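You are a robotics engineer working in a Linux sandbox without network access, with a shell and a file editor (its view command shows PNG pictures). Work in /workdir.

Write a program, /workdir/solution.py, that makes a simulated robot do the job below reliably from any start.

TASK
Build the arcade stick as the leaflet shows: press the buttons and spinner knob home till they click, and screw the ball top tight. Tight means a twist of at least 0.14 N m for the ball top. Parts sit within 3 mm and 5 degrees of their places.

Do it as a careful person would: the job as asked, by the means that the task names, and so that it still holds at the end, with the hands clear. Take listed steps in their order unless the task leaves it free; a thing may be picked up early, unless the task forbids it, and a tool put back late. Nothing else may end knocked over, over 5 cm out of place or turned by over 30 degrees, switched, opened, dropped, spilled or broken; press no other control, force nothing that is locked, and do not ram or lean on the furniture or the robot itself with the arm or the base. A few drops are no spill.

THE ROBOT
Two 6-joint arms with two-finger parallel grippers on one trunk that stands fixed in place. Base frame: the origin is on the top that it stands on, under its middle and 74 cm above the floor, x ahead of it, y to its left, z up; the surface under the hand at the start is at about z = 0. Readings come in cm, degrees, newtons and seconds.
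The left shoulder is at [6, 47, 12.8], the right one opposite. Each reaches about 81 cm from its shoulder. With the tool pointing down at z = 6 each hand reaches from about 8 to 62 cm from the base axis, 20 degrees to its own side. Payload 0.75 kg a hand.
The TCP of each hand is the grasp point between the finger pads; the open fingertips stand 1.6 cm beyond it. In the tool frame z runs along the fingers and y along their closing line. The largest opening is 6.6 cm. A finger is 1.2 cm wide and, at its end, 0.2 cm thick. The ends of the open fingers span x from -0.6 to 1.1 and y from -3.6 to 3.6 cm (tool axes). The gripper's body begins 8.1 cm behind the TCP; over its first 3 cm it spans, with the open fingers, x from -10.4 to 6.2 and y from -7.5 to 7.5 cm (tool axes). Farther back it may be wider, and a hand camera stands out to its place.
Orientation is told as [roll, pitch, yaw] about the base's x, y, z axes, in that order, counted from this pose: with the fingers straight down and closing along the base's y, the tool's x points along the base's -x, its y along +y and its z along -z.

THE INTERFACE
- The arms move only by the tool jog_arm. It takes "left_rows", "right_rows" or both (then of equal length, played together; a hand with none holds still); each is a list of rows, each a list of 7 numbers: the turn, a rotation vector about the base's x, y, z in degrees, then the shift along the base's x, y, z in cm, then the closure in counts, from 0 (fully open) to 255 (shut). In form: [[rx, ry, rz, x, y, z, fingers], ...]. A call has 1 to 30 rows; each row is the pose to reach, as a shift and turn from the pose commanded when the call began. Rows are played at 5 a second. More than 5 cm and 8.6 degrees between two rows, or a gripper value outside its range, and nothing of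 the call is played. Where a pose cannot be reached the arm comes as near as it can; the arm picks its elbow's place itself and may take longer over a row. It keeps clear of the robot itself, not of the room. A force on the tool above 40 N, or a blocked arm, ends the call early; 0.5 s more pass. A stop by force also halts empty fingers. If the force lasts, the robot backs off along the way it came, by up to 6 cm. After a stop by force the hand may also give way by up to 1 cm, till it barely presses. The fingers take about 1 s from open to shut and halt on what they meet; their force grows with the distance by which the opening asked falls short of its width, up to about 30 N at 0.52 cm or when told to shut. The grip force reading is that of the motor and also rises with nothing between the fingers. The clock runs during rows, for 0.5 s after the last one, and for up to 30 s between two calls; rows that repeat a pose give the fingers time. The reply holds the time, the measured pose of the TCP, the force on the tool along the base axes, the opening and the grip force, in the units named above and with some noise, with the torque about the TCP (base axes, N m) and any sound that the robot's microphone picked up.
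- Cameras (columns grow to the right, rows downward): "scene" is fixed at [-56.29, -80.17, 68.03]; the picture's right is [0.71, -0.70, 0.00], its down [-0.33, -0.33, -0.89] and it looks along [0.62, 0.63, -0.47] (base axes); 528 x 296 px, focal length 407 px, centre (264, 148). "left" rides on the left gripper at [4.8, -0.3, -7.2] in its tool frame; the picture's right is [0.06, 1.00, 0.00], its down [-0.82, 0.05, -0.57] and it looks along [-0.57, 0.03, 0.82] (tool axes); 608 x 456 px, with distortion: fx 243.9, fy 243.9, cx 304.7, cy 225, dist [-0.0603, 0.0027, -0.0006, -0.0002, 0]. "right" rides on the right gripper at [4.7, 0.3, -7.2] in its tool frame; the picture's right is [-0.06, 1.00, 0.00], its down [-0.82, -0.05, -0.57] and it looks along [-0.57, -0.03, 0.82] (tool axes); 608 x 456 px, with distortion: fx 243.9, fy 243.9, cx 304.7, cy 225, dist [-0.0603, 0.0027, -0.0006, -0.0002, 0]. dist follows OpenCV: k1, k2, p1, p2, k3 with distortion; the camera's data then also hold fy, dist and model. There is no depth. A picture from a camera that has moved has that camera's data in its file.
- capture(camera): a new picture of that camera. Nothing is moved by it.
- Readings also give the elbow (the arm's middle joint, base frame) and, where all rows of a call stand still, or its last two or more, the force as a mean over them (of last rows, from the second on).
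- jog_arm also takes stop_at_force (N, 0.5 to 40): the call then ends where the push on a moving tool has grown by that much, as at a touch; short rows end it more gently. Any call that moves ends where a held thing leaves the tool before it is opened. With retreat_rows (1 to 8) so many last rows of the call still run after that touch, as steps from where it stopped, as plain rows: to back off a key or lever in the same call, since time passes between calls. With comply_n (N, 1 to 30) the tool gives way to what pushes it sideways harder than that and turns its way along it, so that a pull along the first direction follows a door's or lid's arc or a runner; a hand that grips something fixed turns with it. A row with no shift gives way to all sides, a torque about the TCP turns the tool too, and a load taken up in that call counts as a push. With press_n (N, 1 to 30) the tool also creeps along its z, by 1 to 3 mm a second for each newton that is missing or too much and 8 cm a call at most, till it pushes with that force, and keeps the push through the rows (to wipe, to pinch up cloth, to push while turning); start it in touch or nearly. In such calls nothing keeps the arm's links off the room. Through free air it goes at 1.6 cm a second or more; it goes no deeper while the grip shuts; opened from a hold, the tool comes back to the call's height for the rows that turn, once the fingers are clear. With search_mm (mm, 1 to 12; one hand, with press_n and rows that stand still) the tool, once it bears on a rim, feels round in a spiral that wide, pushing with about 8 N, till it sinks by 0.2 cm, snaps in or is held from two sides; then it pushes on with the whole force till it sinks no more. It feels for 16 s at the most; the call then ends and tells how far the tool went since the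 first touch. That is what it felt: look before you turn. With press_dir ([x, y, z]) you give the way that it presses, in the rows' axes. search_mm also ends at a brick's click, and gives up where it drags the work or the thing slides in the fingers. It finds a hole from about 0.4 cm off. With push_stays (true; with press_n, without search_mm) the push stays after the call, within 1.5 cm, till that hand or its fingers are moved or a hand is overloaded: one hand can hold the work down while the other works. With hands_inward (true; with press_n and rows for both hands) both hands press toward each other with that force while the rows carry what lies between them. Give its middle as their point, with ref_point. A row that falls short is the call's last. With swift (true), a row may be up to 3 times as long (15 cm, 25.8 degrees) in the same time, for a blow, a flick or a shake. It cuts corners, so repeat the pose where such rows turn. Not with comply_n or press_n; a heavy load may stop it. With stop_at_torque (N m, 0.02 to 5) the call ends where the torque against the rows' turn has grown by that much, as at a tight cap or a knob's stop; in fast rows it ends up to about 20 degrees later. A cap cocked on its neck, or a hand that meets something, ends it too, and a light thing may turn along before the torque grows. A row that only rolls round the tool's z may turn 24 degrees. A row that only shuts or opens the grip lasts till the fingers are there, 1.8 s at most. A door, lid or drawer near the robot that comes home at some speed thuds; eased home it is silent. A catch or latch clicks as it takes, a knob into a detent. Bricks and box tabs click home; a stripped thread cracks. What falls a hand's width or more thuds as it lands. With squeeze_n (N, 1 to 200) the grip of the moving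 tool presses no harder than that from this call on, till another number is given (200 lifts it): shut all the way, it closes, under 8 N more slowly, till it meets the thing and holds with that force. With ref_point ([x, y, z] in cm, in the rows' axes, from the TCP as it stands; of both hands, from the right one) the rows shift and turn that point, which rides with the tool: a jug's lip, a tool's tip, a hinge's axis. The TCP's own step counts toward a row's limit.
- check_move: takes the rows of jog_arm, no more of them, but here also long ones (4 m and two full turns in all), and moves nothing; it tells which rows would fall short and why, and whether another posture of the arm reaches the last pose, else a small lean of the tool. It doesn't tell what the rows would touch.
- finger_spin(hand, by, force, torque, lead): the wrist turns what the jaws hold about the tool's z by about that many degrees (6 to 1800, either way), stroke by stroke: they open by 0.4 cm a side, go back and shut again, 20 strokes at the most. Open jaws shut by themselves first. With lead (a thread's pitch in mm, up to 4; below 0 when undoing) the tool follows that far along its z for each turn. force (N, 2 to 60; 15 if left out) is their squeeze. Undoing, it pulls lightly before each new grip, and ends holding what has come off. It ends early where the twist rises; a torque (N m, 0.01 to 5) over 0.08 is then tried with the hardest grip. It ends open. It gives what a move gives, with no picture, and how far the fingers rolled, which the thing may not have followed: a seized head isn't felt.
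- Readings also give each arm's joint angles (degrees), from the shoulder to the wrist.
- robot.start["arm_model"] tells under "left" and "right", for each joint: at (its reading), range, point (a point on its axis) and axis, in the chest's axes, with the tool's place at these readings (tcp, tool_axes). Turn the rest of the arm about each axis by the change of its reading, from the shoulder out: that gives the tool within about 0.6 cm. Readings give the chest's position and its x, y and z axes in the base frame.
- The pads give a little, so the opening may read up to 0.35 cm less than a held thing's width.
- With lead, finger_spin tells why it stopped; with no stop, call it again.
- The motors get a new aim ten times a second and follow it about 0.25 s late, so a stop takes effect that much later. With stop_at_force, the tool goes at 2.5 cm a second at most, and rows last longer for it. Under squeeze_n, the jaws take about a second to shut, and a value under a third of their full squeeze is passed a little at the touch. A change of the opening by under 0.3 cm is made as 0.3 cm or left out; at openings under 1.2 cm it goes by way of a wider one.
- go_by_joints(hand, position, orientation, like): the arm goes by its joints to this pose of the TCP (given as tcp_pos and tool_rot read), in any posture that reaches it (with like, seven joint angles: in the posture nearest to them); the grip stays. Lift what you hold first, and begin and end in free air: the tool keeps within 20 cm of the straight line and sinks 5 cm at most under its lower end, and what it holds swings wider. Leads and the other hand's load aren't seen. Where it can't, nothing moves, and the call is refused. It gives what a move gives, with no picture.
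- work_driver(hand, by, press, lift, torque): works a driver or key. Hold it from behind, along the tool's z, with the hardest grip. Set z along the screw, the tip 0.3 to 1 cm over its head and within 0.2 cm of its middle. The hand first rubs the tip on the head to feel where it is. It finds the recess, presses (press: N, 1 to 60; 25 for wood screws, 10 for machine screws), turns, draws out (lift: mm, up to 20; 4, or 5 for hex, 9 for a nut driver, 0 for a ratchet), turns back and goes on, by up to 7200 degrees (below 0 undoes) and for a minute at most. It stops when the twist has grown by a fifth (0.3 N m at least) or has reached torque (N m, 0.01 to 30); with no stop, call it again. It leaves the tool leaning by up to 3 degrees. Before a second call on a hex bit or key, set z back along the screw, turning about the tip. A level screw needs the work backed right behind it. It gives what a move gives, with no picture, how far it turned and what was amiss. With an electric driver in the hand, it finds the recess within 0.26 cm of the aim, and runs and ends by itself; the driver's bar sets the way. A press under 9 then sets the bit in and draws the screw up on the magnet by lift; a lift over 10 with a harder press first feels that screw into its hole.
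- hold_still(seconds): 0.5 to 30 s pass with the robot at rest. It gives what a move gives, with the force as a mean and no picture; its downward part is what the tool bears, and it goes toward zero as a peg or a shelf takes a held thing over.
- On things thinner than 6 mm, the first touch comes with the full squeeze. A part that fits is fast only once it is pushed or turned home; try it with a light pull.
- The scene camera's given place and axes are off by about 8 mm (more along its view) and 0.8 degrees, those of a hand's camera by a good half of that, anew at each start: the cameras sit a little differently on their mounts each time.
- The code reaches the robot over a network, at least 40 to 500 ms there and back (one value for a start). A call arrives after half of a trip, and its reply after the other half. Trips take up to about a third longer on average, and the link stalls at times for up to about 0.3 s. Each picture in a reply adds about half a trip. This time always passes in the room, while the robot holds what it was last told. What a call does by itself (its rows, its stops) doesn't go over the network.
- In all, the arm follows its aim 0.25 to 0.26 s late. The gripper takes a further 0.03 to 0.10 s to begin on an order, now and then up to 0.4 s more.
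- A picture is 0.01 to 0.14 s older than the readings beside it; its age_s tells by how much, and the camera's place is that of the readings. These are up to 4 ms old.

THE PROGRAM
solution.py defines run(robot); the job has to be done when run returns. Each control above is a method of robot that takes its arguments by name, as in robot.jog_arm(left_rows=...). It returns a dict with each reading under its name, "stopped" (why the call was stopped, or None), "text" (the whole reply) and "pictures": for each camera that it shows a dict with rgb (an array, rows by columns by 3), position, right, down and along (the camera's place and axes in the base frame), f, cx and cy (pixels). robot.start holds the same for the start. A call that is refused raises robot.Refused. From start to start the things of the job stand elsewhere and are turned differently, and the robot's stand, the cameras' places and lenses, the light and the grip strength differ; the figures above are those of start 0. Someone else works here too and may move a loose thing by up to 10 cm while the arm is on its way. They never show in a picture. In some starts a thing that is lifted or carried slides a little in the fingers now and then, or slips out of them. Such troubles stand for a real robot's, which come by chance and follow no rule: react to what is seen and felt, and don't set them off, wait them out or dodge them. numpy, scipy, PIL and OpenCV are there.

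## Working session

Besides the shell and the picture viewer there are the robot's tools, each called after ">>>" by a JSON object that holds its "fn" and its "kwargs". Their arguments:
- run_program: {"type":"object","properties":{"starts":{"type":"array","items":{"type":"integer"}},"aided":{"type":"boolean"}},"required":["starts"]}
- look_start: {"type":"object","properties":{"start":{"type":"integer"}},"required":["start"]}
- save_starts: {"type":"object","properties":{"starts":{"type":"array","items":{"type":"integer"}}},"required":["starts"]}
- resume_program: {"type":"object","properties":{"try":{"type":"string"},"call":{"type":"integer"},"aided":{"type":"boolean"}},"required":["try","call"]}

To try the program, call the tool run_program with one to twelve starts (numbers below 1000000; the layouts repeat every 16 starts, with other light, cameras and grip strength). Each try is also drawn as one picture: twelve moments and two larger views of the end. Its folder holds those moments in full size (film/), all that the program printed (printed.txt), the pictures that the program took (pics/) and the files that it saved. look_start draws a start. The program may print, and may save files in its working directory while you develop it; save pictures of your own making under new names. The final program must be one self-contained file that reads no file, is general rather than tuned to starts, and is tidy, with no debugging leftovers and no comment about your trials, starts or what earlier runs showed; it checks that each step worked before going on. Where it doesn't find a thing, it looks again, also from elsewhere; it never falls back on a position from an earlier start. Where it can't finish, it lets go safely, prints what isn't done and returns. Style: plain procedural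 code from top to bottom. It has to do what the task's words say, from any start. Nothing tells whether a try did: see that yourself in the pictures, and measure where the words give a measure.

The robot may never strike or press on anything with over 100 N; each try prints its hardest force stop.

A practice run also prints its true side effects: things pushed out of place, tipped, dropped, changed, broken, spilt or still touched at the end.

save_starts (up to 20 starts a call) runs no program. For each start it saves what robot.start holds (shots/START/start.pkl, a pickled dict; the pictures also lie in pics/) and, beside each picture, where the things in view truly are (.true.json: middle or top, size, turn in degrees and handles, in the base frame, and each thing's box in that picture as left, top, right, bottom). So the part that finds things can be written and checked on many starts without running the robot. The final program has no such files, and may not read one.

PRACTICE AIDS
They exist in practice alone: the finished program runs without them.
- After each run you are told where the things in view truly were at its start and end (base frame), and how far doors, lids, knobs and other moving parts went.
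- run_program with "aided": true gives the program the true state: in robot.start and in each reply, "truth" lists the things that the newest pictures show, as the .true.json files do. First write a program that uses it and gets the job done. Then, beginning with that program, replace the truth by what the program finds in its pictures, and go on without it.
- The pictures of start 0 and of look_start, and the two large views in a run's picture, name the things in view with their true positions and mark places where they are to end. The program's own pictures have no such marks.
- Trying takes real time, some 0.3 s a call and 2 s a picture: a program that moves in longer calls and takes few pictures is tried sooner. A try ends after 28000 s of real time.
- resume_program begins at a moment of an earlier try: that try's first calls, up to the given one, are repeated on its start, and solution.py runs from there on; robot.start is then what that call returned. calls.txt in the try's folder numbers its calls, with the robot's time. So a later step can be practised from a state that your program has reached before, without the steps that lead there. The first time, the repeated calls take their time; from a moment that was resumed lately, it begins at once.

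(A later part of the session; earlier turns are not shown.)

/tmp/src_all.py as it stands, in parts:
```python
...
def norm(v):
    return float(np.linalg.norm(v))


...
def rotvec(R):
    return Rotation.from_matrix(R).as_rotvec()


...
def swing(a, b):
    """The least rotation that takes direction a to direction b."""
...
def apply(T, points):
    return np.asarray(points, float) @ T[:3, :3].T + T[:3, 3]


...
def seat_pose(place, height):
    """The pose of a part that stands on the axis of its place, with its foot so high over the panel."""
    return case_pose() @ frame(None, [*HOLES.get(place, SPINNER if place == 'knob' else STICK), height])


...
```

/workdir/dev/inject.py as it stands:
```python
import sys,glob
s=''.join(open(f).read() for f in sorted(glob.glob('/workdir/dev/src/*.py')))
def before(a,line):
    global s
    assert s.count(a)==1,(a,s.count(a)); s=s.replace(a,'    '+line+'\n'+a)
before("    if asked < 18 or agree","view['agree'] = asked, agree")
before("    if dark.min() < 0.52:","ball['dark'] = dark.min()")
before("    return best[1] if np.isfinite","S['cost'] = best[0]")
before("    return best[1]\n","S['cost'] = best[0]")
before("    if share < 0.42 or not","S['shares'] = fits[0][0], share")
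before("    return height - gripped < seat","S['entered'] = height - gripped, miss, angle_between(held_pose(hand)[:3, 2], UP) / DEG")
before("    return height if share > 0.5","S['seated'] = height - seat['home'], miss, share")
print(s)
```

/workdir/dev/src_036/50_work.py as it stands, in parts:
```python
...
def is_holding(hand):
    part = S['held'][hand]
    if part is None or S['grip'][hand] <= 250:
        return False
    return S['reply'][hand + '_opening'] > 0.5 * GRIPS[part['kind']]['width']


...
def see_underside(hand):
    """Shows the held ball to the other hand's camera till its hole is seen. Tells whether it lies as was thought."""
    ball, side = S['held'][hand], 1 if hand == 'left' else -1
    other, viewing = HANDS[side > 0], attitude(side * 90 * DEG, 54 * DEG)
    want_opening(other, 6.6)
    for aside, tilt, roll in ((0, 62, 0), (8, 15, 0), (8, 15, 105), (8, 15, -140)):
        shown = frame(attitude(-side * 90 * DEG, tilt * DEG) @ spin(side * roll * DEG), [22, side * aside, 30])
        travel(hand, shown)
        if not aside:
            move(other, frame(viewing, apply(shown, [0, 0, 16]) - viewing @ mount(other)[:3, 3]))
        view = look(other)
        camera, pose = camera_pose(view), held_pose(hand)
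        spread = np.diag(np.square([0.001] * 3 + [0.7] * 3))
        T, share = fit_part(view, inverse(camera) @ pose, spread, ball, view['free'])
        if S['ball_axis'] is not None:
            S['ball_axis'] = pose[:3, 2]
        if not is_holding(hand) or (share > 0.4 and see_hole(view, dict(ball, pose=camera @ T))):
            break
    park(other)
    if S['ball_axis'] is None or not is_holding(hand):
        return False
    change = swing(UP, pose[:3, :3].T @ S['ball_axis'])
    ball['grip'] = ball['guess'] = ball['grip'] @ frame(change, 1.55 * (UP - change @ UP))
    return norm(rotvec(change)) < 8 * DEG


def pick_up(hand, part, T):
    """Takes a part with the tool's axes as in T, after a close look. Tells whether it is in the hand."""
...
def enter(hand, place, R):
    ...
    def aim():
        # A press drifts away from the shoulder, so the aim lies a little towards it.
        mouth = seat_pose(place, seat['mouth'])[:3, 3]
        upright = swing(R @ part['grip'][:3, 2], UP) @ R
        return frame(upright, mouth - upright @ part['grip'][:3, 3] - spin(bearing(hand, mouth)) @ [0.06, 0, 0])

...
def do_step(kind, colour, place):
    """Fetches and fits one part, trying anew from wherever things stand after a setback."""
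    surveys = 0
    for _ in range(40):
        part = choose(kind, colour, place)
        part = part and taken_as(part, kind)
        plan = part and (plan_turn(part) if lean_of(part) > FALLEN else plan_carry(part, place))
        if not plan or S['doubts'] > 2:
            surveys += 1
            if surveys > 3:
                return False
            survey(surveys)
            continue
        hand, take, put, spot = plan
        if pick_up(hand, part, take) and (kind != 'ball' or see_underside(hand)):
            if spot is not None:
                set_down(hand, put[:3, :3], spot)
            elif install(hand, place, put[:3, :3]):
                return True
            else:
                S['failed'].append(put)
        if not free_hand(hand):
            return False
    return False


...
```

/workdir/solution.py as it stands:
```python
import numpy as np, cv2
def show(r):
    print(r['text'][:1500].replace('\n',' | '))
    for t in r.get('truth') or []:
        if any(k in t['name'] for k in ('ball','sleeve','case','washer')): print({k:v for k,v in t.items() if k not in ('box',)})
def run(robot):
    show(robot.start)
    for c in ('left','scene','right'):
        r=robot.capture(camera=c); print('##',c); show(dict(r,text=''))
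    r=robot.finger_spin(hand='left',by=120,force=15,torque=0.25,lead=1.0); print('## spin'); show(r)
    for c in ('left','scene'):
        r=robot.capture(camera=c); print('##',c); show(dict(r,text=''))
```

```bash
cd /workdir/runs/037_start149; head -22 printed.txt | cut -c1-700; ls pics | grep png; python - <<'E'
import cv2,numpy as np,glob
ims=[]
for n in sorted(glob.glob('pics/*.png')):
    im=cv2.imread(n); 
    if 'scene' in n: im=cv2.resize(im[60:174,200:352],(608,456),interpolation=cv2.INTER_CUBIC)
    im=(255*(im/255)**.7).astype(np.uint8); cv2.putText(im,n,(5,20),0,.7,(0,255,255),2); ims.append(cv2.resize(im,None,fx=.8,fy=.8,interpolation=cv2.INTER_AREA))
ims=ims[-6:]
while len(ims)%3: ims.append(ims[0]*0)
cv2.imwrite('/workdir/pics/a.png',np.vstack([np.hstack(ims[i:i+3]) for i in range(0,len(ims),3)]))
E
```

```text
taken
{'name': 'arcade stick case', 'centre': [34.8, 2.0, 4.6], 'size': [32.4, 20.4, 9.1], 'yaw': -90.0, 'tilt': 0, 'foot_top_z': [0.0, 9.1]}
{'name': 'dust washer', 'centre': [33.7, 11.8, 5.7], 'size': [3.8, 3.8, 0.2], 'yaw': -69.0, 'tilt': 0, 'foot_top_z': [5.6, 5.8]}
{'name': 'ball top', 'centre': [33.8, 11.8, 10.3], 'size': [3.5, 3.5, 3.3], 'yaw': 92.0, 'tilt': 5, 'foot_top_z': [8.5, 12.2]}
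## left

{'name': 'arcade stick case', 'centre': [34.8, 2.0, 4.6], 'size': [32.4, 20.4, 9.1], 'yaw': -90.0, 'tilt': 0, 'foot_top_z': [0.0, 9.1]}
{'name': 'dust washer', 'centre': [33.7, 11.8, 5.7], 'size': [3.8, 3.8, 0.2], 'yaw': -69.0, 'tilt': 0, 'foot_top_z': [5.6, 5.8]}
{'name': 'ball top', 'centre': [33.8, 11.8, 10.3], 'size': [3.5, 3.5, 3.3], 'yaw': 92.0, 'tilt': 5, 'foot_top_z': [8.5, 12.2]}
## scene

{'name': 'arcade stick case', 'centre': [34.8, 2.0, 4.6], 'size': [32.4, 20.4, 9.1], 'yaw': -90.0, 'tilt': 0, 'foot_top_z': [0.0, 9.1]}
{'name': 'shaft sleeve', 'centre': [33.7, 11.8, 6.9], 'size': [1.3, 1.3, 2.6], 'yaw': 163.0, 'tilt': 0, 'foot_top_z': [5.6, 8.2]}
{'name': 'dust washer', 'centre': [33.7, 11.8, 5.7], 'size': [3.8, 3.8, 0.2], 'yaw': -69.0, 'tilt': 0, 'foot_top_z': [5.6, 5.8]}
## right

{'name': 'arcade stick case', 'centre': [34.8, 2.0, 4.6], 'size': [32.4, 20.4, 9.1], 'yaw': -90.0, 'tilt': 0, 'foot_top_z': [0.0, 9.1]}
{'name': 'shaft sleeve', 'centre': [33.7, 11.8, 6.9], 'size': [1.3, 1.3, 2.6], 'yaw': 163.0, 'tilt': 0, 'foot_top_z': [5.6, 8.2]}
{'name': 'dust washer', 'centre': [33.7, 11.8, 5.7], 'size': [3.8, 3.8, 0.2], 'yaw': -69.0, 'tilt': 0, 'foot_top_z': [5.6, 5.8]}
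## spin
time_s: 1321.3 | left_tcp_pos: [33.94, 11.64, 10.09] | left_tool_rot: [-9.4, -1.1, -149.3] | left_contact_force: [2.1, -1.9, 0.1] | left_mean force: [1.92, -2.27, 0.64] | left_moment: [-0.05, -0.01, -0.03] | left_opening: 4.74 | left_gripper_force: 0.0 | left_joint angles: [51.7, 27.5, 0.0, 75.7, -0.2, 86.2, -97.7] | left_elbow: [17.9, 32.01, 36.7] | right_tcp_pos: [35.97, -46.47, 23.75] | right_tool_rot: [0.4, 0.6, 4.7] | right_contact_force: [-0.9, 0.2, 1.1] | right_mean force: [-0.25, 0.12, -0.01] | right_moment: [0.02, 0.0, 0.0] | right_opening: 6.6 | right_gripper_force: 0.0 | right_joint angles: [0.8, -10.8, 0.0, 100.2, 0.4, 91.3, -4.0] | right_elbow: [6.2, -46.97, 43.4] | chest positi
{'name': 'arcade stick case', 'centre': [34.8, 2.0, 4.6], 'size': [32.4, 20.4, 9.1], 'yaw': -90.0, 'tilt': 0, 'foot_top_z': [0.0, 9.1]}
711_left.png
712_left.png
713_scene.png
714_right.png
716_left.png
717_scene.png
```

View /workdir/pics/a.png

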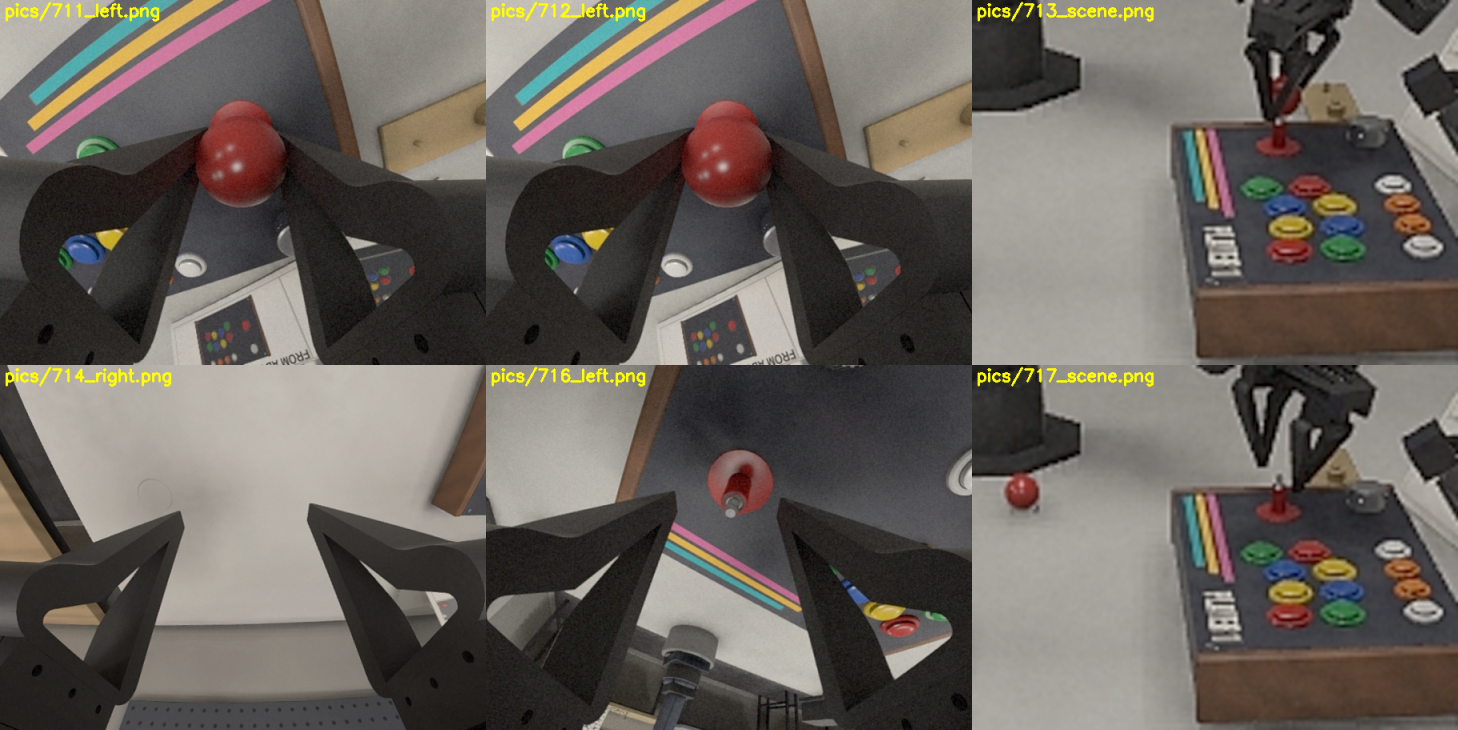

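```bash
cd /workdir/dev; cat > xb.py <<'E'
import numpy as np, cv2
from scipy.spatial.transform import Rotation
def rd(r,tag=''):
    print(tag,round(r['time_s'],1),r['left_tcp_pos'],r['left_tool_rot'],'F',r['left_contact_force'],'M',r['left_moment'],'o',r['left_opening'],r['left_gripper_force'],r['left_joint angles'][4:],r.get('fingers rolled'),r.get('strokes'),r['stopped'],[l for l in r['text'].split('\n') if 'heard' in l])
def ball(robot):
    r=robot.capture(camera='left')
    print('    ',[(t['centre'],t['yaw'],t['tilt']) for t in r.get('truth') or [] if 'ball' in t['name']])
E
cat xb.py - > ../solution.py <<'E'
def run(robot):
    rd(robot.hold_still(seconds=0.5),'start'); ball(robot)
    for k in range(4):
        rd(robot.finger_spin(hand='left',by=30,force=15,torque=0.25,lead=1.0),'spin'); ball(robot)
E
grep -h -B1 'enter OK \[[23]\.[0-9]* ' ../runs/0{29,31,33,35}*/say.txt | grep -A1 ball | cut -c1-120 | head -30
```

```text
(no output)
```

>>> {"fn": "resume_program", "kwargs": {"try": "036_start149", "call": 653, "aided": true}}

```text
start 149: the program ran to its end; ended at 1340 s after 10 calls; force stops 0; side effects: none; picture: runs/038_start149/film.png
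truly, at the start (base frame, cm): arcade stick case middle [34.8, 2.0, 4.6], turned -90.0 degrees; shaft sleeve middle [34.8, 30.8, 1.3], turned 157.0 degrees; dust washer middle [42.8, 32.0, 2.1], turned -90.0 degrees; large arcade button middle [34.4, -23.1, 1.2], turned 123.0 degrees; large arcade button middle [43.8, -43.7, 1.2], turned 21.0 degrees; large arcade button middle [51.0, -25.9, 1.2], turned 134.0 degrees; large arcade button middle [34.2, -32.6, 1.2], turned 160.0 degrees; large arcade button middle [19.5, -15.0, 1.2], turned -71.0 degrees; large arcade button middle [14.7, -32.2, 1.2], turned 129.0 degrees; large arcade button middle [23.8, -33.5, 1.2], turned -138.0 degrees; large arcade button middle [53.3, -17.6, 1.2], turned 89.0 degrees; small arcade button middle [12.7, 23.2, 1.2], turned 27.0 degrees; small arcade button middle [20.6, 26.8, 1.2], turned 172.0 degrees; small arcade button middle [16.5, 2.1, 1.2], turned -171.0 degrees; small arcade button middle [35.9, 24.1, 1.2], turned 16.0 degrees; spinner knob middle [28.5, 38.4, 0.9], turned -61.0 degrees
truly, at the end (base frame, cm): arcade stick case middle [34.8, 2.0, 4.6], turned -90.0 degrees; shaft sleeve middle [33.7, 11.8, 6.9], turned 163.0 degrees; dust washer middle [33.7, 11.8, 5.7], turned -69.0 degrees; large arcade button middle [35.0, 2.8, 5.2], turned 142.0 degrees; large arcade button middle [31.1, 2.8, 5.2], turned 59.0 degrees; large arcade button middle [36.4, -0.8, 5.2], turned -167.0 degrees; large arcade button middle [36.4, -4.5, 5.2], turned -171.0 degrees; large arcade button middle [32.5, -0.8, 5.2], turned 20.0 degrees; large arcade button middle [32.5, -4.5, 5.2], turned 115.0 degrees; large arcade button middle [35.8, -8.2, 5.2], turned -132.0 degrees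; large arcade button middle [31.9, -8.2, 5.2], turned 100.0 degrees; small arcade button middle [41.8, -8.2, 5.2], turned -9.0 degrees; small arcade button middle [41.8, -4.5, 5.2], turned 121.0 degrees; small arcade button middle [41.8, -0.8, 5.2], turned 169.0 degrees; small arcade button middle [41.8, 2.8, 5.2], turned 8.0 degrees; spinner knob middle [41.5, 12.4, 6.8], turned -53.0 degrees
start 1313.1 [34.23, 11.61, 9.98] [3.4, 8.3, -29.3] F [6.0, -6.8, 1.2] M [-0.05, -0.03, 0.0] o 3.04 23.7 [0.0, 85.7, 21.9] None None None []
     []
spin 1319.2 [33.9, 11.6, 9.99] [-1.2, 9.4, -59.6] F [0.0, -0.7, 0.2] M [-0.07, 0.02, 0.01] o 4.76 0.1 [-0.1, 86.2, -7.7] 30.0 1 None []
     []
spin 1326.0 [33.96, 11.75, 9.91] [-5.8, 7.7, -89.8] F [1.9, -1.0, 0.7] M [0.05, 0.01, 0.01] o 4.78 0.0 [-0.2, 86.1, -37.7] 30.0 1 None []
     []
spin 1332.7 [33.96, 11.77, 9.88] [-8.9, 3.9, -119.7] F [0.0, -0.1, -0.6] M [-0.03, -0.08, 0.03] o 4.76 0.0 [-0.3, 86.0, -67.8] 30.0 1 None []
     []
spin 1339.5 [33.92, 11.77, 9.87] [-9.7, -1.2, -149.4] F [-0.5, 0.3, -0.9] M [0.04, -0.03, -0.03] o 4.74 0.1 [-0.2, 86.1, -97.9] 30.0 1 None []
     []
```

```bash
cd /workdir/dev; cat > pv.py <<'E'
import cv2,numpy as np,glob,sys
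d=sorted(glob.glob('/workdir/runs/*'))[-1]
ims=[]
for n in sorted(glob.glob(d+'/pics/*.png'))[int(sys.argv[1]) if len(sys.argv)>1 else 0:]:
    im=cv2.imread(n)
    if 'scene' in n: im=cv2.resize(im[60:174,200:352],(608,456),interpolation=cv2.INTER_CUBIC)
    im=im[20:320,104:504].copy()
    im=(255*(im/255)**.7).astype(np.uint8); cv2.putText(im,n.split('/')[-1],(5,20),0,.6,(0,255,255),2); ims.append(im)
while len(ims)%4: ims.append(ims[0]*0)
cv2.imwrite('/workdir/pics/a.png',np.vstack([np.hstack(ims[i:i+4]) for i in range(0,len(ims),4)]))
E
python pv.py
```

```text
(no output)
```

View /workdir/pics/a.png

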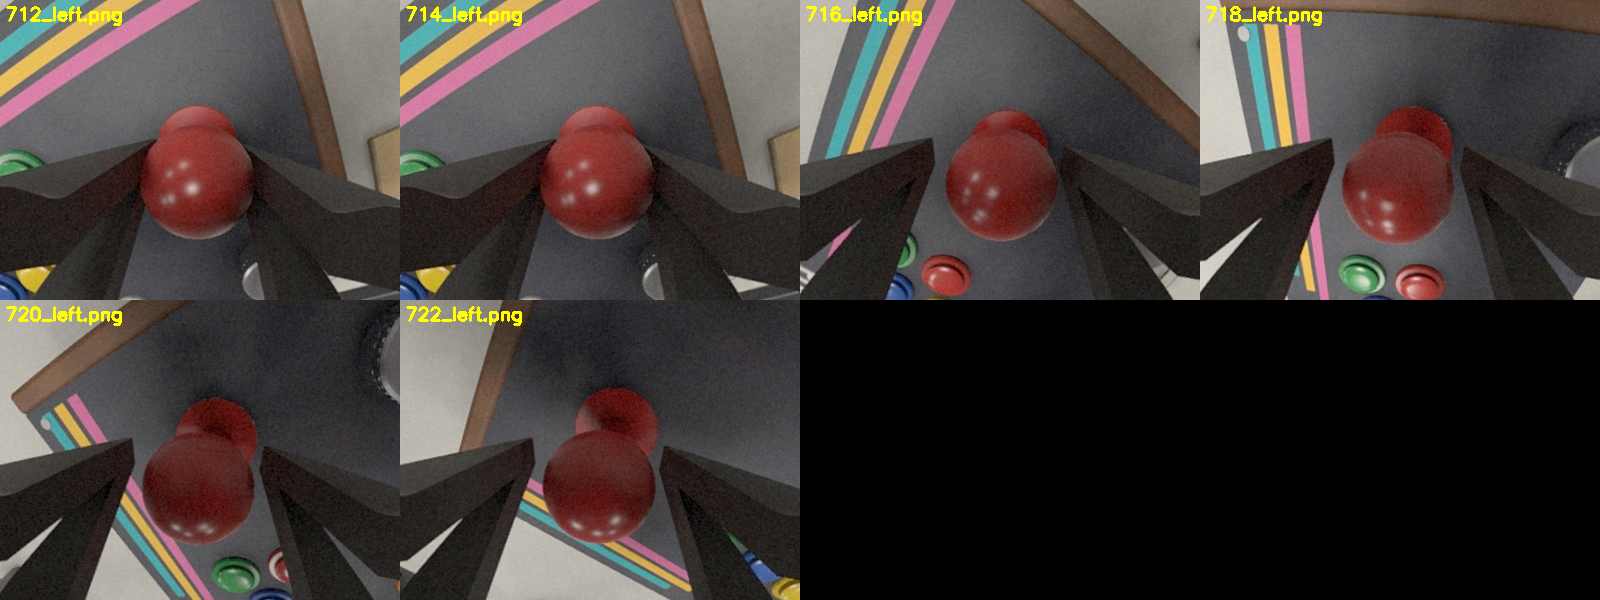

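```bash
cd /workdir/dev; cat >> xb.py <<'E'
def toolz(r):
    R=Rotation.from_euler('xyz',r['left_tool_rot'],degrees=True).as_matrix()@np.diag([-1,1,-1.]); return R[:,2]
def ball(robot):
    out=[]
    for c in ('left','scene'):
        r=robot.capture(camera=c)
        out+=[(t['centre'],t['yaw'],t['tilt']) for t in r.get('truth') or [] if 'ball' in t['name']]
        if out: break
    print('    ',out)
E
cat xb.py - > ../solution.py <<'E'
def run(robot):
    print([(t['centre'],t['yaw'],t['tilt']) for t in robot.start.get('truth') or [] if 'ball' in t['name']])
    r=robot.hold_still(seconds=0.5); rd(r,'start'); z=toolz(r)
    for k in range(4):
        rd(robot.jog_arm(left_rows=[[*map(float,z*15*j),0,0,0,255] for j in (1,2)],squeeze_n=15),'roll'); ball(robot)
    rd(robot.jog_arm(left_rows=[[0,0,0,0,0,0,70]]*4),'open'); ball(robot)
E
```

```text
(no output)
```

>>> {"fn": "resume_program", "kwargs": {"try": "036_start149", "call": 653, "aided": true}}

```text
start 149: the program ran to its end; ended at 1327 s after 16 calls; force stops 0; side effects: none; picture: runs/039_start149/film.png
truly, at the start (base frame, cm): arcade stick case middle [34.8, 2.0, 4.6], turned -90.0 degrees; shaft sleeve middle [34.8, 30.8, 1.3], turned 157.0 degrees; dust washer middle [42.8, 32.0, 2.1], turned -90.0 degrees; large arcade button middle [34.4, -23.1, 1.2], turned 123.0 degrees; large arcade button middle [43.8, -43.7, 1.2], turned 21.0 degrees; large arcade button middle [51.0, -25.9, 1.2], turned 134.0 degrees; large arcade button middle [34.2, -32.6, 1.2], turned 160.0 degrees; large arcade button middle [19.5, -15.0, 1.2], turned -71.0 degrees; large arcade button middle [14.7, -32.2, 1.2], turned 129.0 degrees; large arcade button middle [23.8, -33.5,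 1.2], turned -138.0 degrees; large arcade button middle [53.3, -17.6, 1.2], turned 89.0 degrees; small arcade button middle [12.7, 23.2, 1.2], turned 27.0 degrees; small arcade button middle [20.6, 26.8, 1.2], turned 172.0 degrees; small arcade button middle [16.5, 2.1, 1.2], turned -171.0 degrees; small arcade button middle [35.9, 24.1, 1.2], turned 16.0 degrees; spinner knob middle [28.5, 38.4, 0.9], turned -61.0 degrees
truly, at the end (base frame, cm): arcade stick case middle [34.8, 2.0, 4.6], turned -90.0 degrees; shaft sleeve middle [33.7, 11.8, 6.9], turned 163.0 degrees; dust washer middle [33.7, 11.8, 5.7], turned -69.0 degrees; large arcade button middle [35.0, 2.8, 5.2], turned 142.0 degrees; large arcade button middle [31.1, 2.8, 5.2], turned 59.0 degrees; large arcade button middle [36.4, -0.8, 5.2], turned -167.0 degrees; large arcade button middle [36.4, -4.5, 5.2], turned -171.0 degrees; large arcade button middle [32.5, -0.8, 5.2], turned 20.0 degrees; large arcade button middle [32.5, -4.5, 5.2], turned 115.0 degrees; large arcade button middle [35.8, -8.2, 5.2], turned -132.0 degrees; large arcade button middle [31.9, -8.2, 5.2], turned 100.0 degrees; small arcade button middle [41.8, -8.2, 5.2], turned -9.0 degrees; small arcade button middle [41.8, -4.5, 5.2], turned 121.0 degrees; small arcade button middle [41.8, -0.8, 5.2], turned 169.0 degrees; small arcade button middle [41.8, 2.8, 5.2], turned 8.0 degrees; spinner knob middle [41.5, 12.4, 6.8], turned -53.0 degrees
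[]
start 1313.1 [34.23, 11.61, 9.98] [3.4, 8.3, -29.3] F [6.0, -6.8, 1.2] M [-0.05, -0.03, 0.0] o 3.04 23.7 [0.0, 85.7, 21.9] None None None []
roll 1314.4 [34.11, 11.64, 9.99] [-1.2, 9.2, -59.1] F [3.9, -4.5, 0.3] M [0.02, 0.01, -0.02] o 3.04 14.5 [0.0, 86.0, -7.6] None None None []
     []
roll 1317.0 [34.08, 11.64, 10.02] [-5.8, 7.3, -89.4] F [2.3, -2.1, -1.4] M [-0.07, -0.18, 0.03] o 3.04 14.5 [0.1, 86.1, -37.6] None None None []
     []
roll 1319.7 [34.14, 11.72, 10.09] [-8.8, 3.5, -119.3] F [1.5, 0.9, 1.3] M [-0.07, -0.04, 0.02] o 3.04 14.5 [0.0, 86.4, -67.7] None None None []
     []
roll 1322.2 [34.27, 11.78, 10.13] [-9.4, -1.3, -148.7] F [2.2, -2.5, -1.7] M [-0.02, -0.01, 0.03] o 3.04 14.1 [0.0, 86.5, -97.6] None None None []
     []
open 1325.5 [33.99, 11.78, 10.17] [-9.8, -1.5, -149.4] F [-1.6, 0.7, 0.2] M [-0.06, -0.06, 0.03] o 4.74 0.1 [0.1, 86.9, -98.1] None None None []
     []
```

```bash
cd /workdir/dev; python pv.py
```

```text
(no output)
```

View /workdir/pics/a.png

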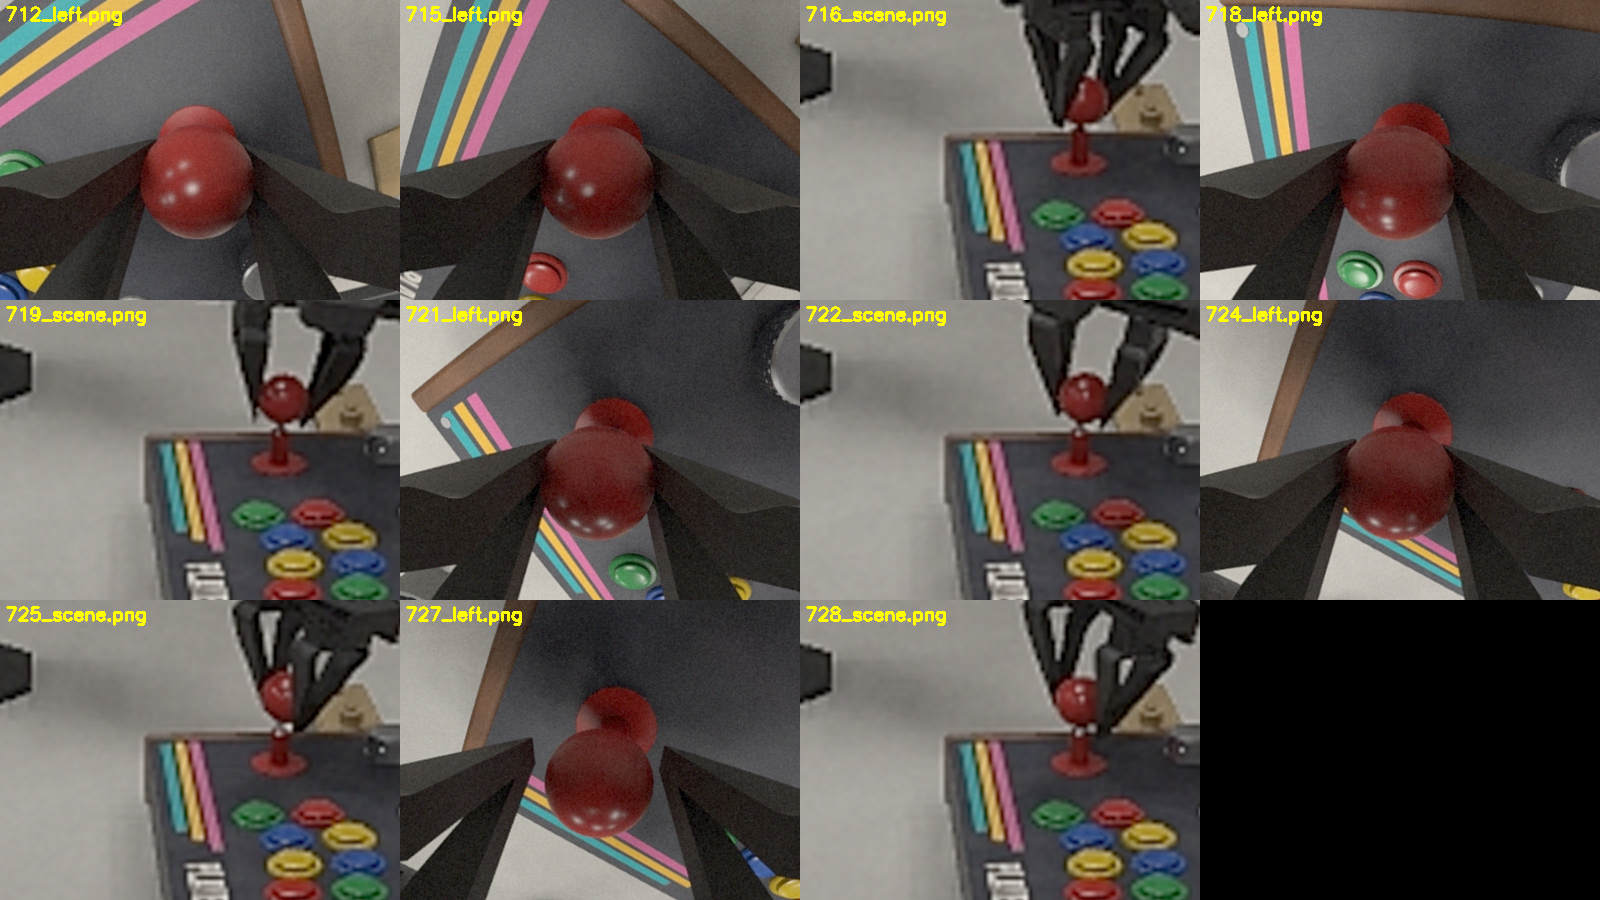

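```bash
cd /workdir/dev; cat xb.py - > ../solution.py <<'E'
def run(robot):
    r=robot.hold_still(seconds=0.5); rd(r,'start')
    for k in range(2):
        R=Rotation.from_euler('xyz',r['left_tool_rot'],degrees=True).as_matrix()@np.diag([-1,1,-1.])
        r=robot.jog_arm(left_rows=[[0,0,-7.5*j,0,0,0,255] for j in range(1,9)],press_n=3,ref_point=[*map(float,R@[.27,0,.65])]); rd(r,'turn'); ball(robot)
    for k in range(4):
        r=robot.jog_arm(left_rows=[[0,0,0,0,0,0.15*j,255] for j in (1,2,3)]); rd(r,'pull')
    ball(robot)
E
```

```text
(no output)
```

>>> {"fn": "resume_program", "kwargs": {"try": "036_start149", "call": 653, "aided": true}}

```text
start 149: the program ran to its end; ended at 1328 s after 13 calls; force stops 0; side effects: fs ball is still touched; picture: runs/040_start149/film.png
truly, at the start (base frame, cm): arcade stick case middle [34.8, 2.0, 4.6], turned -90.0 degrees; shaft sleeve middle [34.8, 30.8, 1.3], turned 157.0 degrees; dust washer middle [42.8, 32.0, 2.1], turned -90.0 degrees; large arcade button middle [34.4, -23.1, 1.2], turned 123.0 degrees; large arcade button middle [43.8, -43.7, 1.2], turned 21.0 degrees; large arcade button middle [51.0, -25.9, 1.2], turned 134.0 degrees; large arcade button middle [34.2, -32.6, 1.2], turned 160.0 degrees; large arcade button middle [19.5, -15.0, 1.2], turned -71.0 degrees; large arcade button middle [14.7, -32.2, 1.2], turned 129.0 degrees; large arcade button middle [23.8, -33.5, 1.2], turned -138.0 degrees; large arcade button middle [53.3, -17.6, 1.2], turned 89.0 degrees; small arcade button middle [12.7, 23.2, 1.2], turned 27.0 degrees; small arcade button middle [20.6, 26.8, 1.2], turned 172.0 degrees; small arcade button middle [16.5, 2.1, 1.2], turned -171.0 degrees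; small arcade button middle [35.9, 24.1, 1.2], turned 16.0 degrees; spinner knob middle [28.5, 38.4, 0.9], turned -61.0 degrees
truly, at the end (base frame, cm): arcade stick case middle [34.2, 2.5, 4.6], turned -87.0 degrees; shaft sleeve middle [32.5, 12.2, 6.9], turned 165.0 degrees; dust washer middle [32.5, 12.2, 5.7], turned -66.0 degrees; large arcade button middle [34.3, 3.3, 5.2], turned 144.0 degrees; large arcade button middle [30.4, 3.1, 5.2], turned 61.0 degrees; large arcade button middle [35.9, -0.2, 5.2], turned -165.0 degrees; large arcade button middle [36.1, -3.9, 5.2], turned -169.0 degrees; large arcade button middle [32.0, -0.4, 5.2], turned 23.0 degrees; large arcade button middle [32.2, -4.1, 5.2], turned 118.0 degrees; large arcade button middle [35.6, -7.7, 5.2], turned -129.0 degrees; large arcade button middle [31.7, -7.8, 5.2], turned 103.0 degrees; small arcade button middle [41.6, -7.4, 5.2], turned -6.0 degrees; small arcade button middle [41.4, -3.7, 5.2], turned 123.0 degrees; small arcade button middle [41.3, 0.0, 5.2], turned 171.0 degrees; small arcade button middle [41.1, 3.6, 5.2], turned 11.0 degrees; spinner knob middle [40.3, 13.2, 6.9], turned -51.0 degrees
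start 1313.1 [34.23, 11.61, 9.98] [3.4, 8.3, -29.3] F [6.0, -6.8, 1.2] M [-0.05, -0.03, 0.0] o 3.04 23.7 [0.0, 85.7, 21.9] None None None []
turn 1315.6 [34.05, 11.44, 10.02] [3.0, 8.4, -88.5] F [6.4, -7.6, 4.3] M [0.12, 0.37, 0.02] o 3.04 24.1 [-7.3, 80.6, -32.3] None None None []
     []
turn 1319.5 [33.9, 11.46, 9.92] [3.3, 8.4, -149.1] F [10.6, -10.9, 1.9] M [0.18, 0.15, 0.03] o 3.02 24.1 [-8.9, 67.7, -90.7] None None None []
     []
pull 1322.3 [33.81, 11.53, 9.92] [3.0, 8.3, -149.1] F [8.5, -8.6, -6.3] M [-0.31, -0.27, -0.03] o 3.02 23.8 [-8.8, 67.9, -90.8] None None None []
pull 1323.8 [33.46, 11.71, 9.94] [2.0, 8.1, -149.2] F [5.6, -6.3, -8.3] M [-0.31, -0.25, -0.01] o 3.02 24.1 [-8.5, 69.1, -90.9] None None None []
pull 1325.3 [33.07, 11.83, 9.99] [0.9, 7.8, -149.4] F [1.6, -1.5, -13.2] M [-0.27, -0.29, 0.0] o 3.02 23.5 [-8.3, 70.3, -90.9] None None None []
pull 1326.8 [32.84, 11.93, 10.01] [0.3, 7.7, -149.6] F [-0.1, -3.1, -15.9] M [-0.24, -0.28, 0.0] o 3.02 24.7 [-8.2, 71.0, -91.0] None None None []
     []
```

```bash
cd /workdir/dev; python pv.py
```

```text
(no output)
```

View /workdir/pics/a.png

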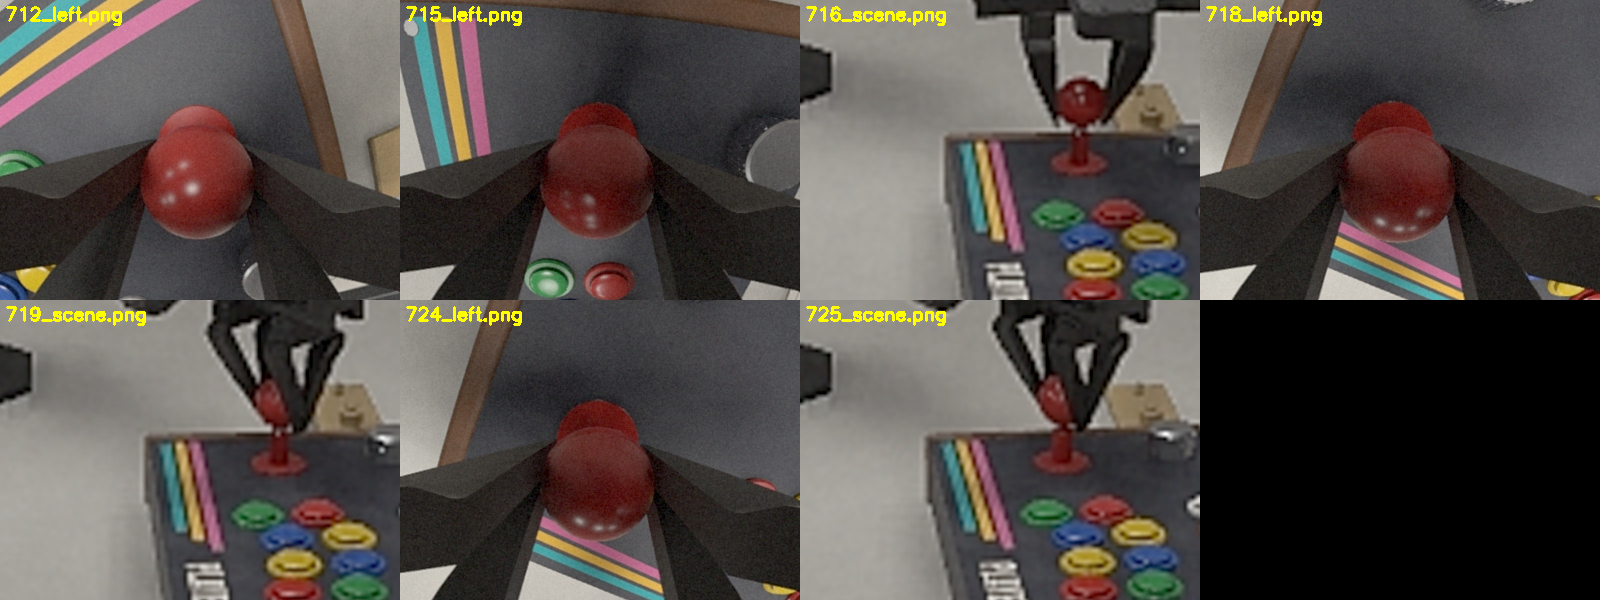

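```bash
cd /workdir/dev; grep -h 'see_underside True' ../runs/02[5-9]*/say.txt ../runs/03*/say.txt 2>/dev/null | sed 's/.*True *//' | cut -c1-24 | python -c "
import sys,re,numpy as np
A=[[float(x) for x in re.findall(r'-?\d+\.?\d*',l.split(']')[0])] for l in sys.stdin]
A=np.array([a for a in A if len(a)==3]); t=np.degrees(np.arcsin(np.hypot(A[:,0],A[:,1]).clip(0,1))); print(len(t),np.sort(t).round(0)); print(A[t<10][:,:2].mean(0),A[t<10][:,:2].std(0))"
cat xb.py - > ../solution.py <<'E'
def run(robot):
    r=robot.hold_still(seconds=0.5); rd(r,'start')
    R=Rotation.from_euler('xyz',r['left_tool_rot'],degrees=True).as_matrix()@np.diag([-1,1,-1.])
    ax=Rotation.from_euler('z',r['left_tool_rot'][2],degrees=True).apply([0,1,0])
    r=robot.jog_arm(left_rows=[[*map(float,-ax*7*j/4),0,0,0,255] for j in range(1,5)],ref_point=[*map(float,R@[.27,0,2.0])]); rd(r,'upright'); ball(robot)
    r=robot.jog_arm(left_rows=[[0,0,0,0,0,0,255]]*12,press_n=3); rd(r,'press')
    rd(robot.finger_spin(hand='left',by=120,force=15,torque=0.25,lead=1.0),'spin'); ball(robot)
E
```

```text
58 [ 0.  0.  0.  0.  1.  1.  1.  1.  1.  1.  1.  1.  1.  1.  1.  1.  1.  1.
  1.  1.  1.  1.  1.  1.  1.  1.  1.  1.  1.  1.  1.  1.  1.  1.  1.  2.
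  7.  7.  8. 14. 14. 15. 15. 23. 24. 24. 24. 33. 38. 44. 58. 64. 66. 66.
 66. 72. 72. 90.]
[-0.00641026  0.00153846] [0.03016937 0.02293116]
```

>>> {"fn": "resume_program", "kwargs": {"try": "036_start149", "call": 653, "aided": true}}

```text
start 149: the program ran to its end; ended at 1329 s after 8 calls; force stops 0; side effects: none; picture: runs/041_start149/film.png
truly, at the start (base frame, cm): arcade stick case middle [34.8, 2.0, 4.6], turned -90.0 degrees; shaft sleeve middle [34.8, 30.8, 1.3], turned 157.0 degrees; dust washer middle [42.8, 32.0, 2.1], turned -90.0 degrees; large arcade button middle [34.4, -23.1, 1.2], turned 123.0 degrees; large arcade button middle [43.8, -43.7, 1.2], turned 21.0 degrees; large arcade button middle [51.0, -25.9, 1.2], turned 134.0 degrees; large arcade button middle [34.2, -32.6, 1.2], turned 160.0 degrees; large arcade button middle [19.5, -15.0, 1.2], turned -71.0 degrees; large arcade button middle [14.7, -32.2, 1.2], turned 129.0 degrees; large arcade button middle [23.8, -33.5, 1.2], turned -138.0 degrees; large arcade button middle [53.3, -17.6, 1.2], turned 89.0 degrees; small arcade button middle [12.7, 23.2, 1.2], turned 27.0 degrees; small arcade button middle [20.6, 26.8, 1.2], turned 172.0 degrees; small arcade button middle [16.5, 2.1, 1.2], turned -171.0 degrees; small arcade button middle [35.9, 24.1, 1.2], turned 16.0 degrees; spinner knob middle [28.5, 38.4, 0.9], turned -61.0 degrees
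truly, at the end (base frame, cm): arcade stick case middle [34.8, 2.0, 4.6], turned -90.0 degrees; shaft sleeve middle [33.7, 11.8, 6.9], turned 163.0 degrees; dust washer middle [33.7, 11.8, 5.7], turned -69.0 degrees; large arcade button middle [35.0, 2.8, 5.2], turned 142.0 degrees; large arcade button middle [31.1, 2.8, 5.2], turned 59.0 degrees; large arcade button middle [36.4, -0.8, 5.2], turned -167.0 degrees; large arcade button middle [36.4, -4.5, 5.2], turned -171.0 degrees; large arcade button middle [32.5, -0.8, 5.2], turned 20.0 degrees; large arcade button middle [32.5, -4.5, 5.2], turned 115.0 degrees; large arcade button middle [35.8, -8.2, 5.2], turned -132.0 degrees; large arcade button middle [31.9, -8.2, 5.2], turned 100.0 degrees; small arcade button middle [41.8, -8.2, 5.2], turned -9.0 degrees; small arcade button middle [41.8, -4.5, 5.2], turned 121.0 degrees; small arcade button middle [41.8, -0.8, 5.2], turned 169.0 degrees; small arcade button middle [41.8, 2.8, 5.2], turned 8.0 degrees; spinner knob middle [41.5, 12.4, 6.8], turned -53.0 degrees
start 1313.1 [34.23, 11.61, 9.98] [3.4, 8.3, -29.3] F [6.0, -6.8, 1.2] M [-0.05, -0.03, 0.0] o 3.04 23.7 [0.0, 85.7, 21.9] None None None []
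upright 1314.9 [34.15, 11.57, 9.94] [3.3, 1.3, -29.3] F [8.6, -10.4, 2.2] M [0.23, 0.12, -0.04] o 3.04 24.1 [-2.6, 76.8, 23.9] None None None []
     []
press 1319.4 [34.15, 11.57, 9.94] [3.2, 1.0, -29.3] F [8.1, -9.0, 4.0] M [0.21, 0.08, 0.0] o 3.04 24.1 [-2.6, 76.4, 24.0] None None None []
spin 1327.3 [33.61, 11.91, 9.62] [-3.5, 2.2, -149.5] F [1.6, -1.5, 0.1] M [-0.07, -0.05, 0.0] o 4.72 0.0 [-2.7, 76.5, -95.8] 120.0 2 None []
     []
```

```bash
cd /workdir/dev; python pv.py; grep -n "def see_hole" -A32 src/26_detect.py
```

```text
259:def see_hole(view, ball):
260-    """Tells whether the ball's hole shows. Notes the ball's axis, or None if the hole ought to show and does not."""
261-    camera = camera_pose(view)[:3, 3]
262-    centre = apply(ball['pose'], [0, 0, 1.55])
263-    across = grid_of(*[np.linspace(-0.9, 0.9, 61)] * 2, 0)
264-    inside = np.linalg.norm(across, axis=-1) < 0.9
265-    across[..., 2] = np.sqrt(np.maximum(1 - np.sum(across ** 2, -1), 0))
266-    directions = across @ swing(UP, camera - centre).T
267-    pixels = pixels_of(view, centre + 1.55 * directions)
268-    inside &= is_set(view['free'], pixels)
269-    red = sample(balanced(view)[..., 0], pixels)
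270-    around = cv2.morphologyEx(red, cv2.MORPH_CLOSE, cv2.getStructuringElement(cv2.MORPH_ELLIPSE, (19, 19)))
271-    dark = np.where(inside, cv2.GaussianBlur(red, (0, 0), 1.5) / (around + 0.02), 1)
272-    if dark.min() < 0.52:
273-        labels = ndimage.label(dark < (dark.min() + 1) / 2)[0]
274-        S['ball_axis'] = -unit(directions[labels == labels.flat[dark.argmin()]].mean(0))
275-        S['upset'].add(('ball', 'red'))
276-    elif S['ball_axis'] is not None and angle_between(S['ball_axis'], centre - camera) < 35 * DEG:
277-        S['ball_axis'] = None
278-    return dark.min() < 0.52
279-
280-
281-def taken_as(part, kind):
282-    """A seen part as one of a kind.
283-
284-    A button over a hole sits half in it. A ball whose hole was not found has it where it was not looked for.
285-    """
286-    if kind in ('large', 'small') and part['level'] == PANEL_Z:
287-        for place in HOLES:
288-            if place not in S['fitted'] and norm((middle_of(part) - seat_pose(place, 0)[:3, 3])[:2]) < 1.2:
289-                return dict(part, kind=kind, pose=seat_pose(place, -0.6))
290-    if kind == part['kind'] != 'ball':
291-        return part
```

View /workdir/pics/a.png

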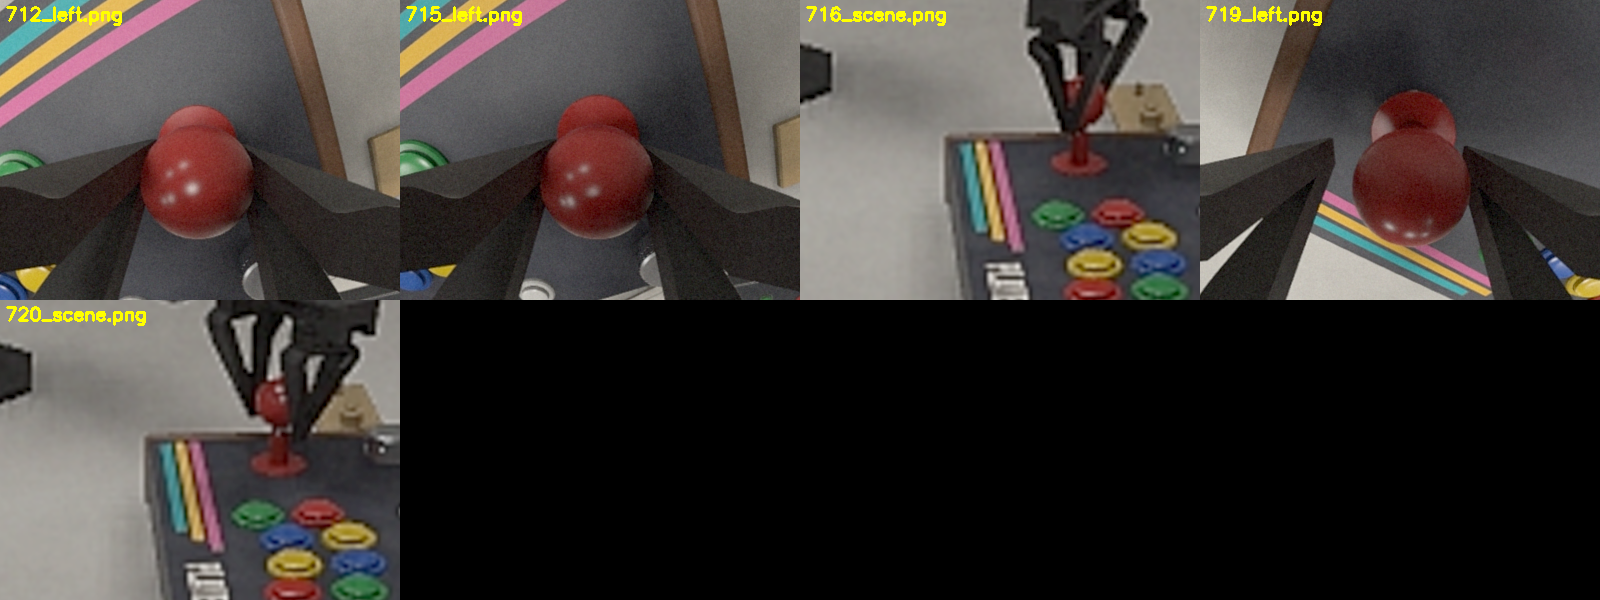

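```bash
cd /workdir/dev; python - <<'E'
p='src/50_work.py'; s=open(p).read()
def sub(a,b):
    global s
    assert s.count(a)==1,a
    s=s.replace(a,b)
sub('''till its hole is seen. Tells whether it lies as was thought."""''','''till its hole is seen. Returns how far its axis was off."""''')
sub('''    if S['ball_axis'] is None or not is_holding(hand):
        return False
    change''','''    if S['ball_axis'] is None or not is_holding(hand):
        return np.inf
    change''')
sub('''    return norm(rotvec(change)) < 8 * DEG
''','''    return norm(rotvec(change))
''')
sub('''        if pick_up(hand, part, take) and (kind != 'ball' or see_underside(hand)):
''','''        slant = (4 if spot is None else 8) * DEG
        if pick_up(hand, part, take) and (kind != 'ball' or see_underside(hand) < slant):
''')
sub('''        # A press drifts away from the shoulder, so the aim lies a little towards it.
        mouth = seat_pose(place, seat['mouth'])[:3, 3]
        upright = swing(R @ part['grip'][:3, 2], UP) @ R
''','''        # The ball is spun about the tool's axis, which must therefore not lean.
        upright = R if place == 'ball' else swing(R @ part['grip'][:3, 2], UP) @ R
        # A press drifts away from the shoulder, so the aim lies a little towards it.
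        mouth = seat_pose(place, seat['mouth'])[:3, 3]
''')
open(p,'w').write(s)
E
grep -n "see_underside" inject.py devlog.py; cd ../runs/036_start140; grep capture calls.txt | awk '{printf "%s ",$1}' | cut -c1-600; echo; ls pics | grep png | tr '\n' ' ' | cut -c1-1200
```

```text
devlog.py:44:trace('see_underside', lambda r, h: [r, S['held'][h]['grip'][:3, 2], 'lean %.0f' % (angle_between(held_pose(h)[:3, 2], UP) / DEG), truth('ball') and truth('ball')[0]['tilt']])
5 7 9 11 13 15 17 19 21 23 26 28 30 32 34 36 38 40 42 44 46 56 67 78 81 90 93 103 106 122 132 135 143 147 162 172 175 180 183 197 206 209 219 222 236 246 249 255 259 273 282 285 290 294 308 317 320 326 330 344 354 357 364 368 383 392 395 400 404 419 429 432 437 441 456 466 469 475 479 493 504 507 513 517 531 540 543 548 552 566 575 578 583 587 589 599 602 607 611 613 624 627 630 636 667 

000_left.png 000_right.png 000_scene.png 006_left.png 009_left.png 011_left.png 014_left.png 016_left.png 019_left.png 022_left.png 024_left.png 027_left.png 029_left.png 033_right.png 036_right.png 038_right.png 041_right.png 043_right.png 046_right.png 049_right.png 051_right.png 054_right.png 056_right.png 059_right.png 071_right.png 084_left.png 097_left.png 101_right.png 111_right.png 114_right.png 126_right.png 129_right.png 147_left.png 158_left.png 161_left.png 170_left.png 174_left.png 191_right.png 202_right.png 205_right.png 210_right.png 213_right.png 228_right.png 238_right.png 241_right.png 252_right.png 255_right.png 270_right.png 281_right.png 284_right.png 290_right.png 295_right.png 310_right.png 319_right.png 322_right.png 327_right.png 332_right.png 346_right.png 356_right.png 359_right.png 365_right.png 369_right.png 384_right.png 395_right.png 398_right.png 405_right.png 409_right.png 425_left.png 434_left.png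 437_left.png 443_left.png 447_left.png 463_left.png 473_left.png 476_left.png 481_left.png 485_left.png 501_left.png 512_left.png 515_left.png 521_left.png 525_left.png 540_left.png 551_left.png 554_left.png 560_left.png 564_left.png 579_left.png 588_lef
```

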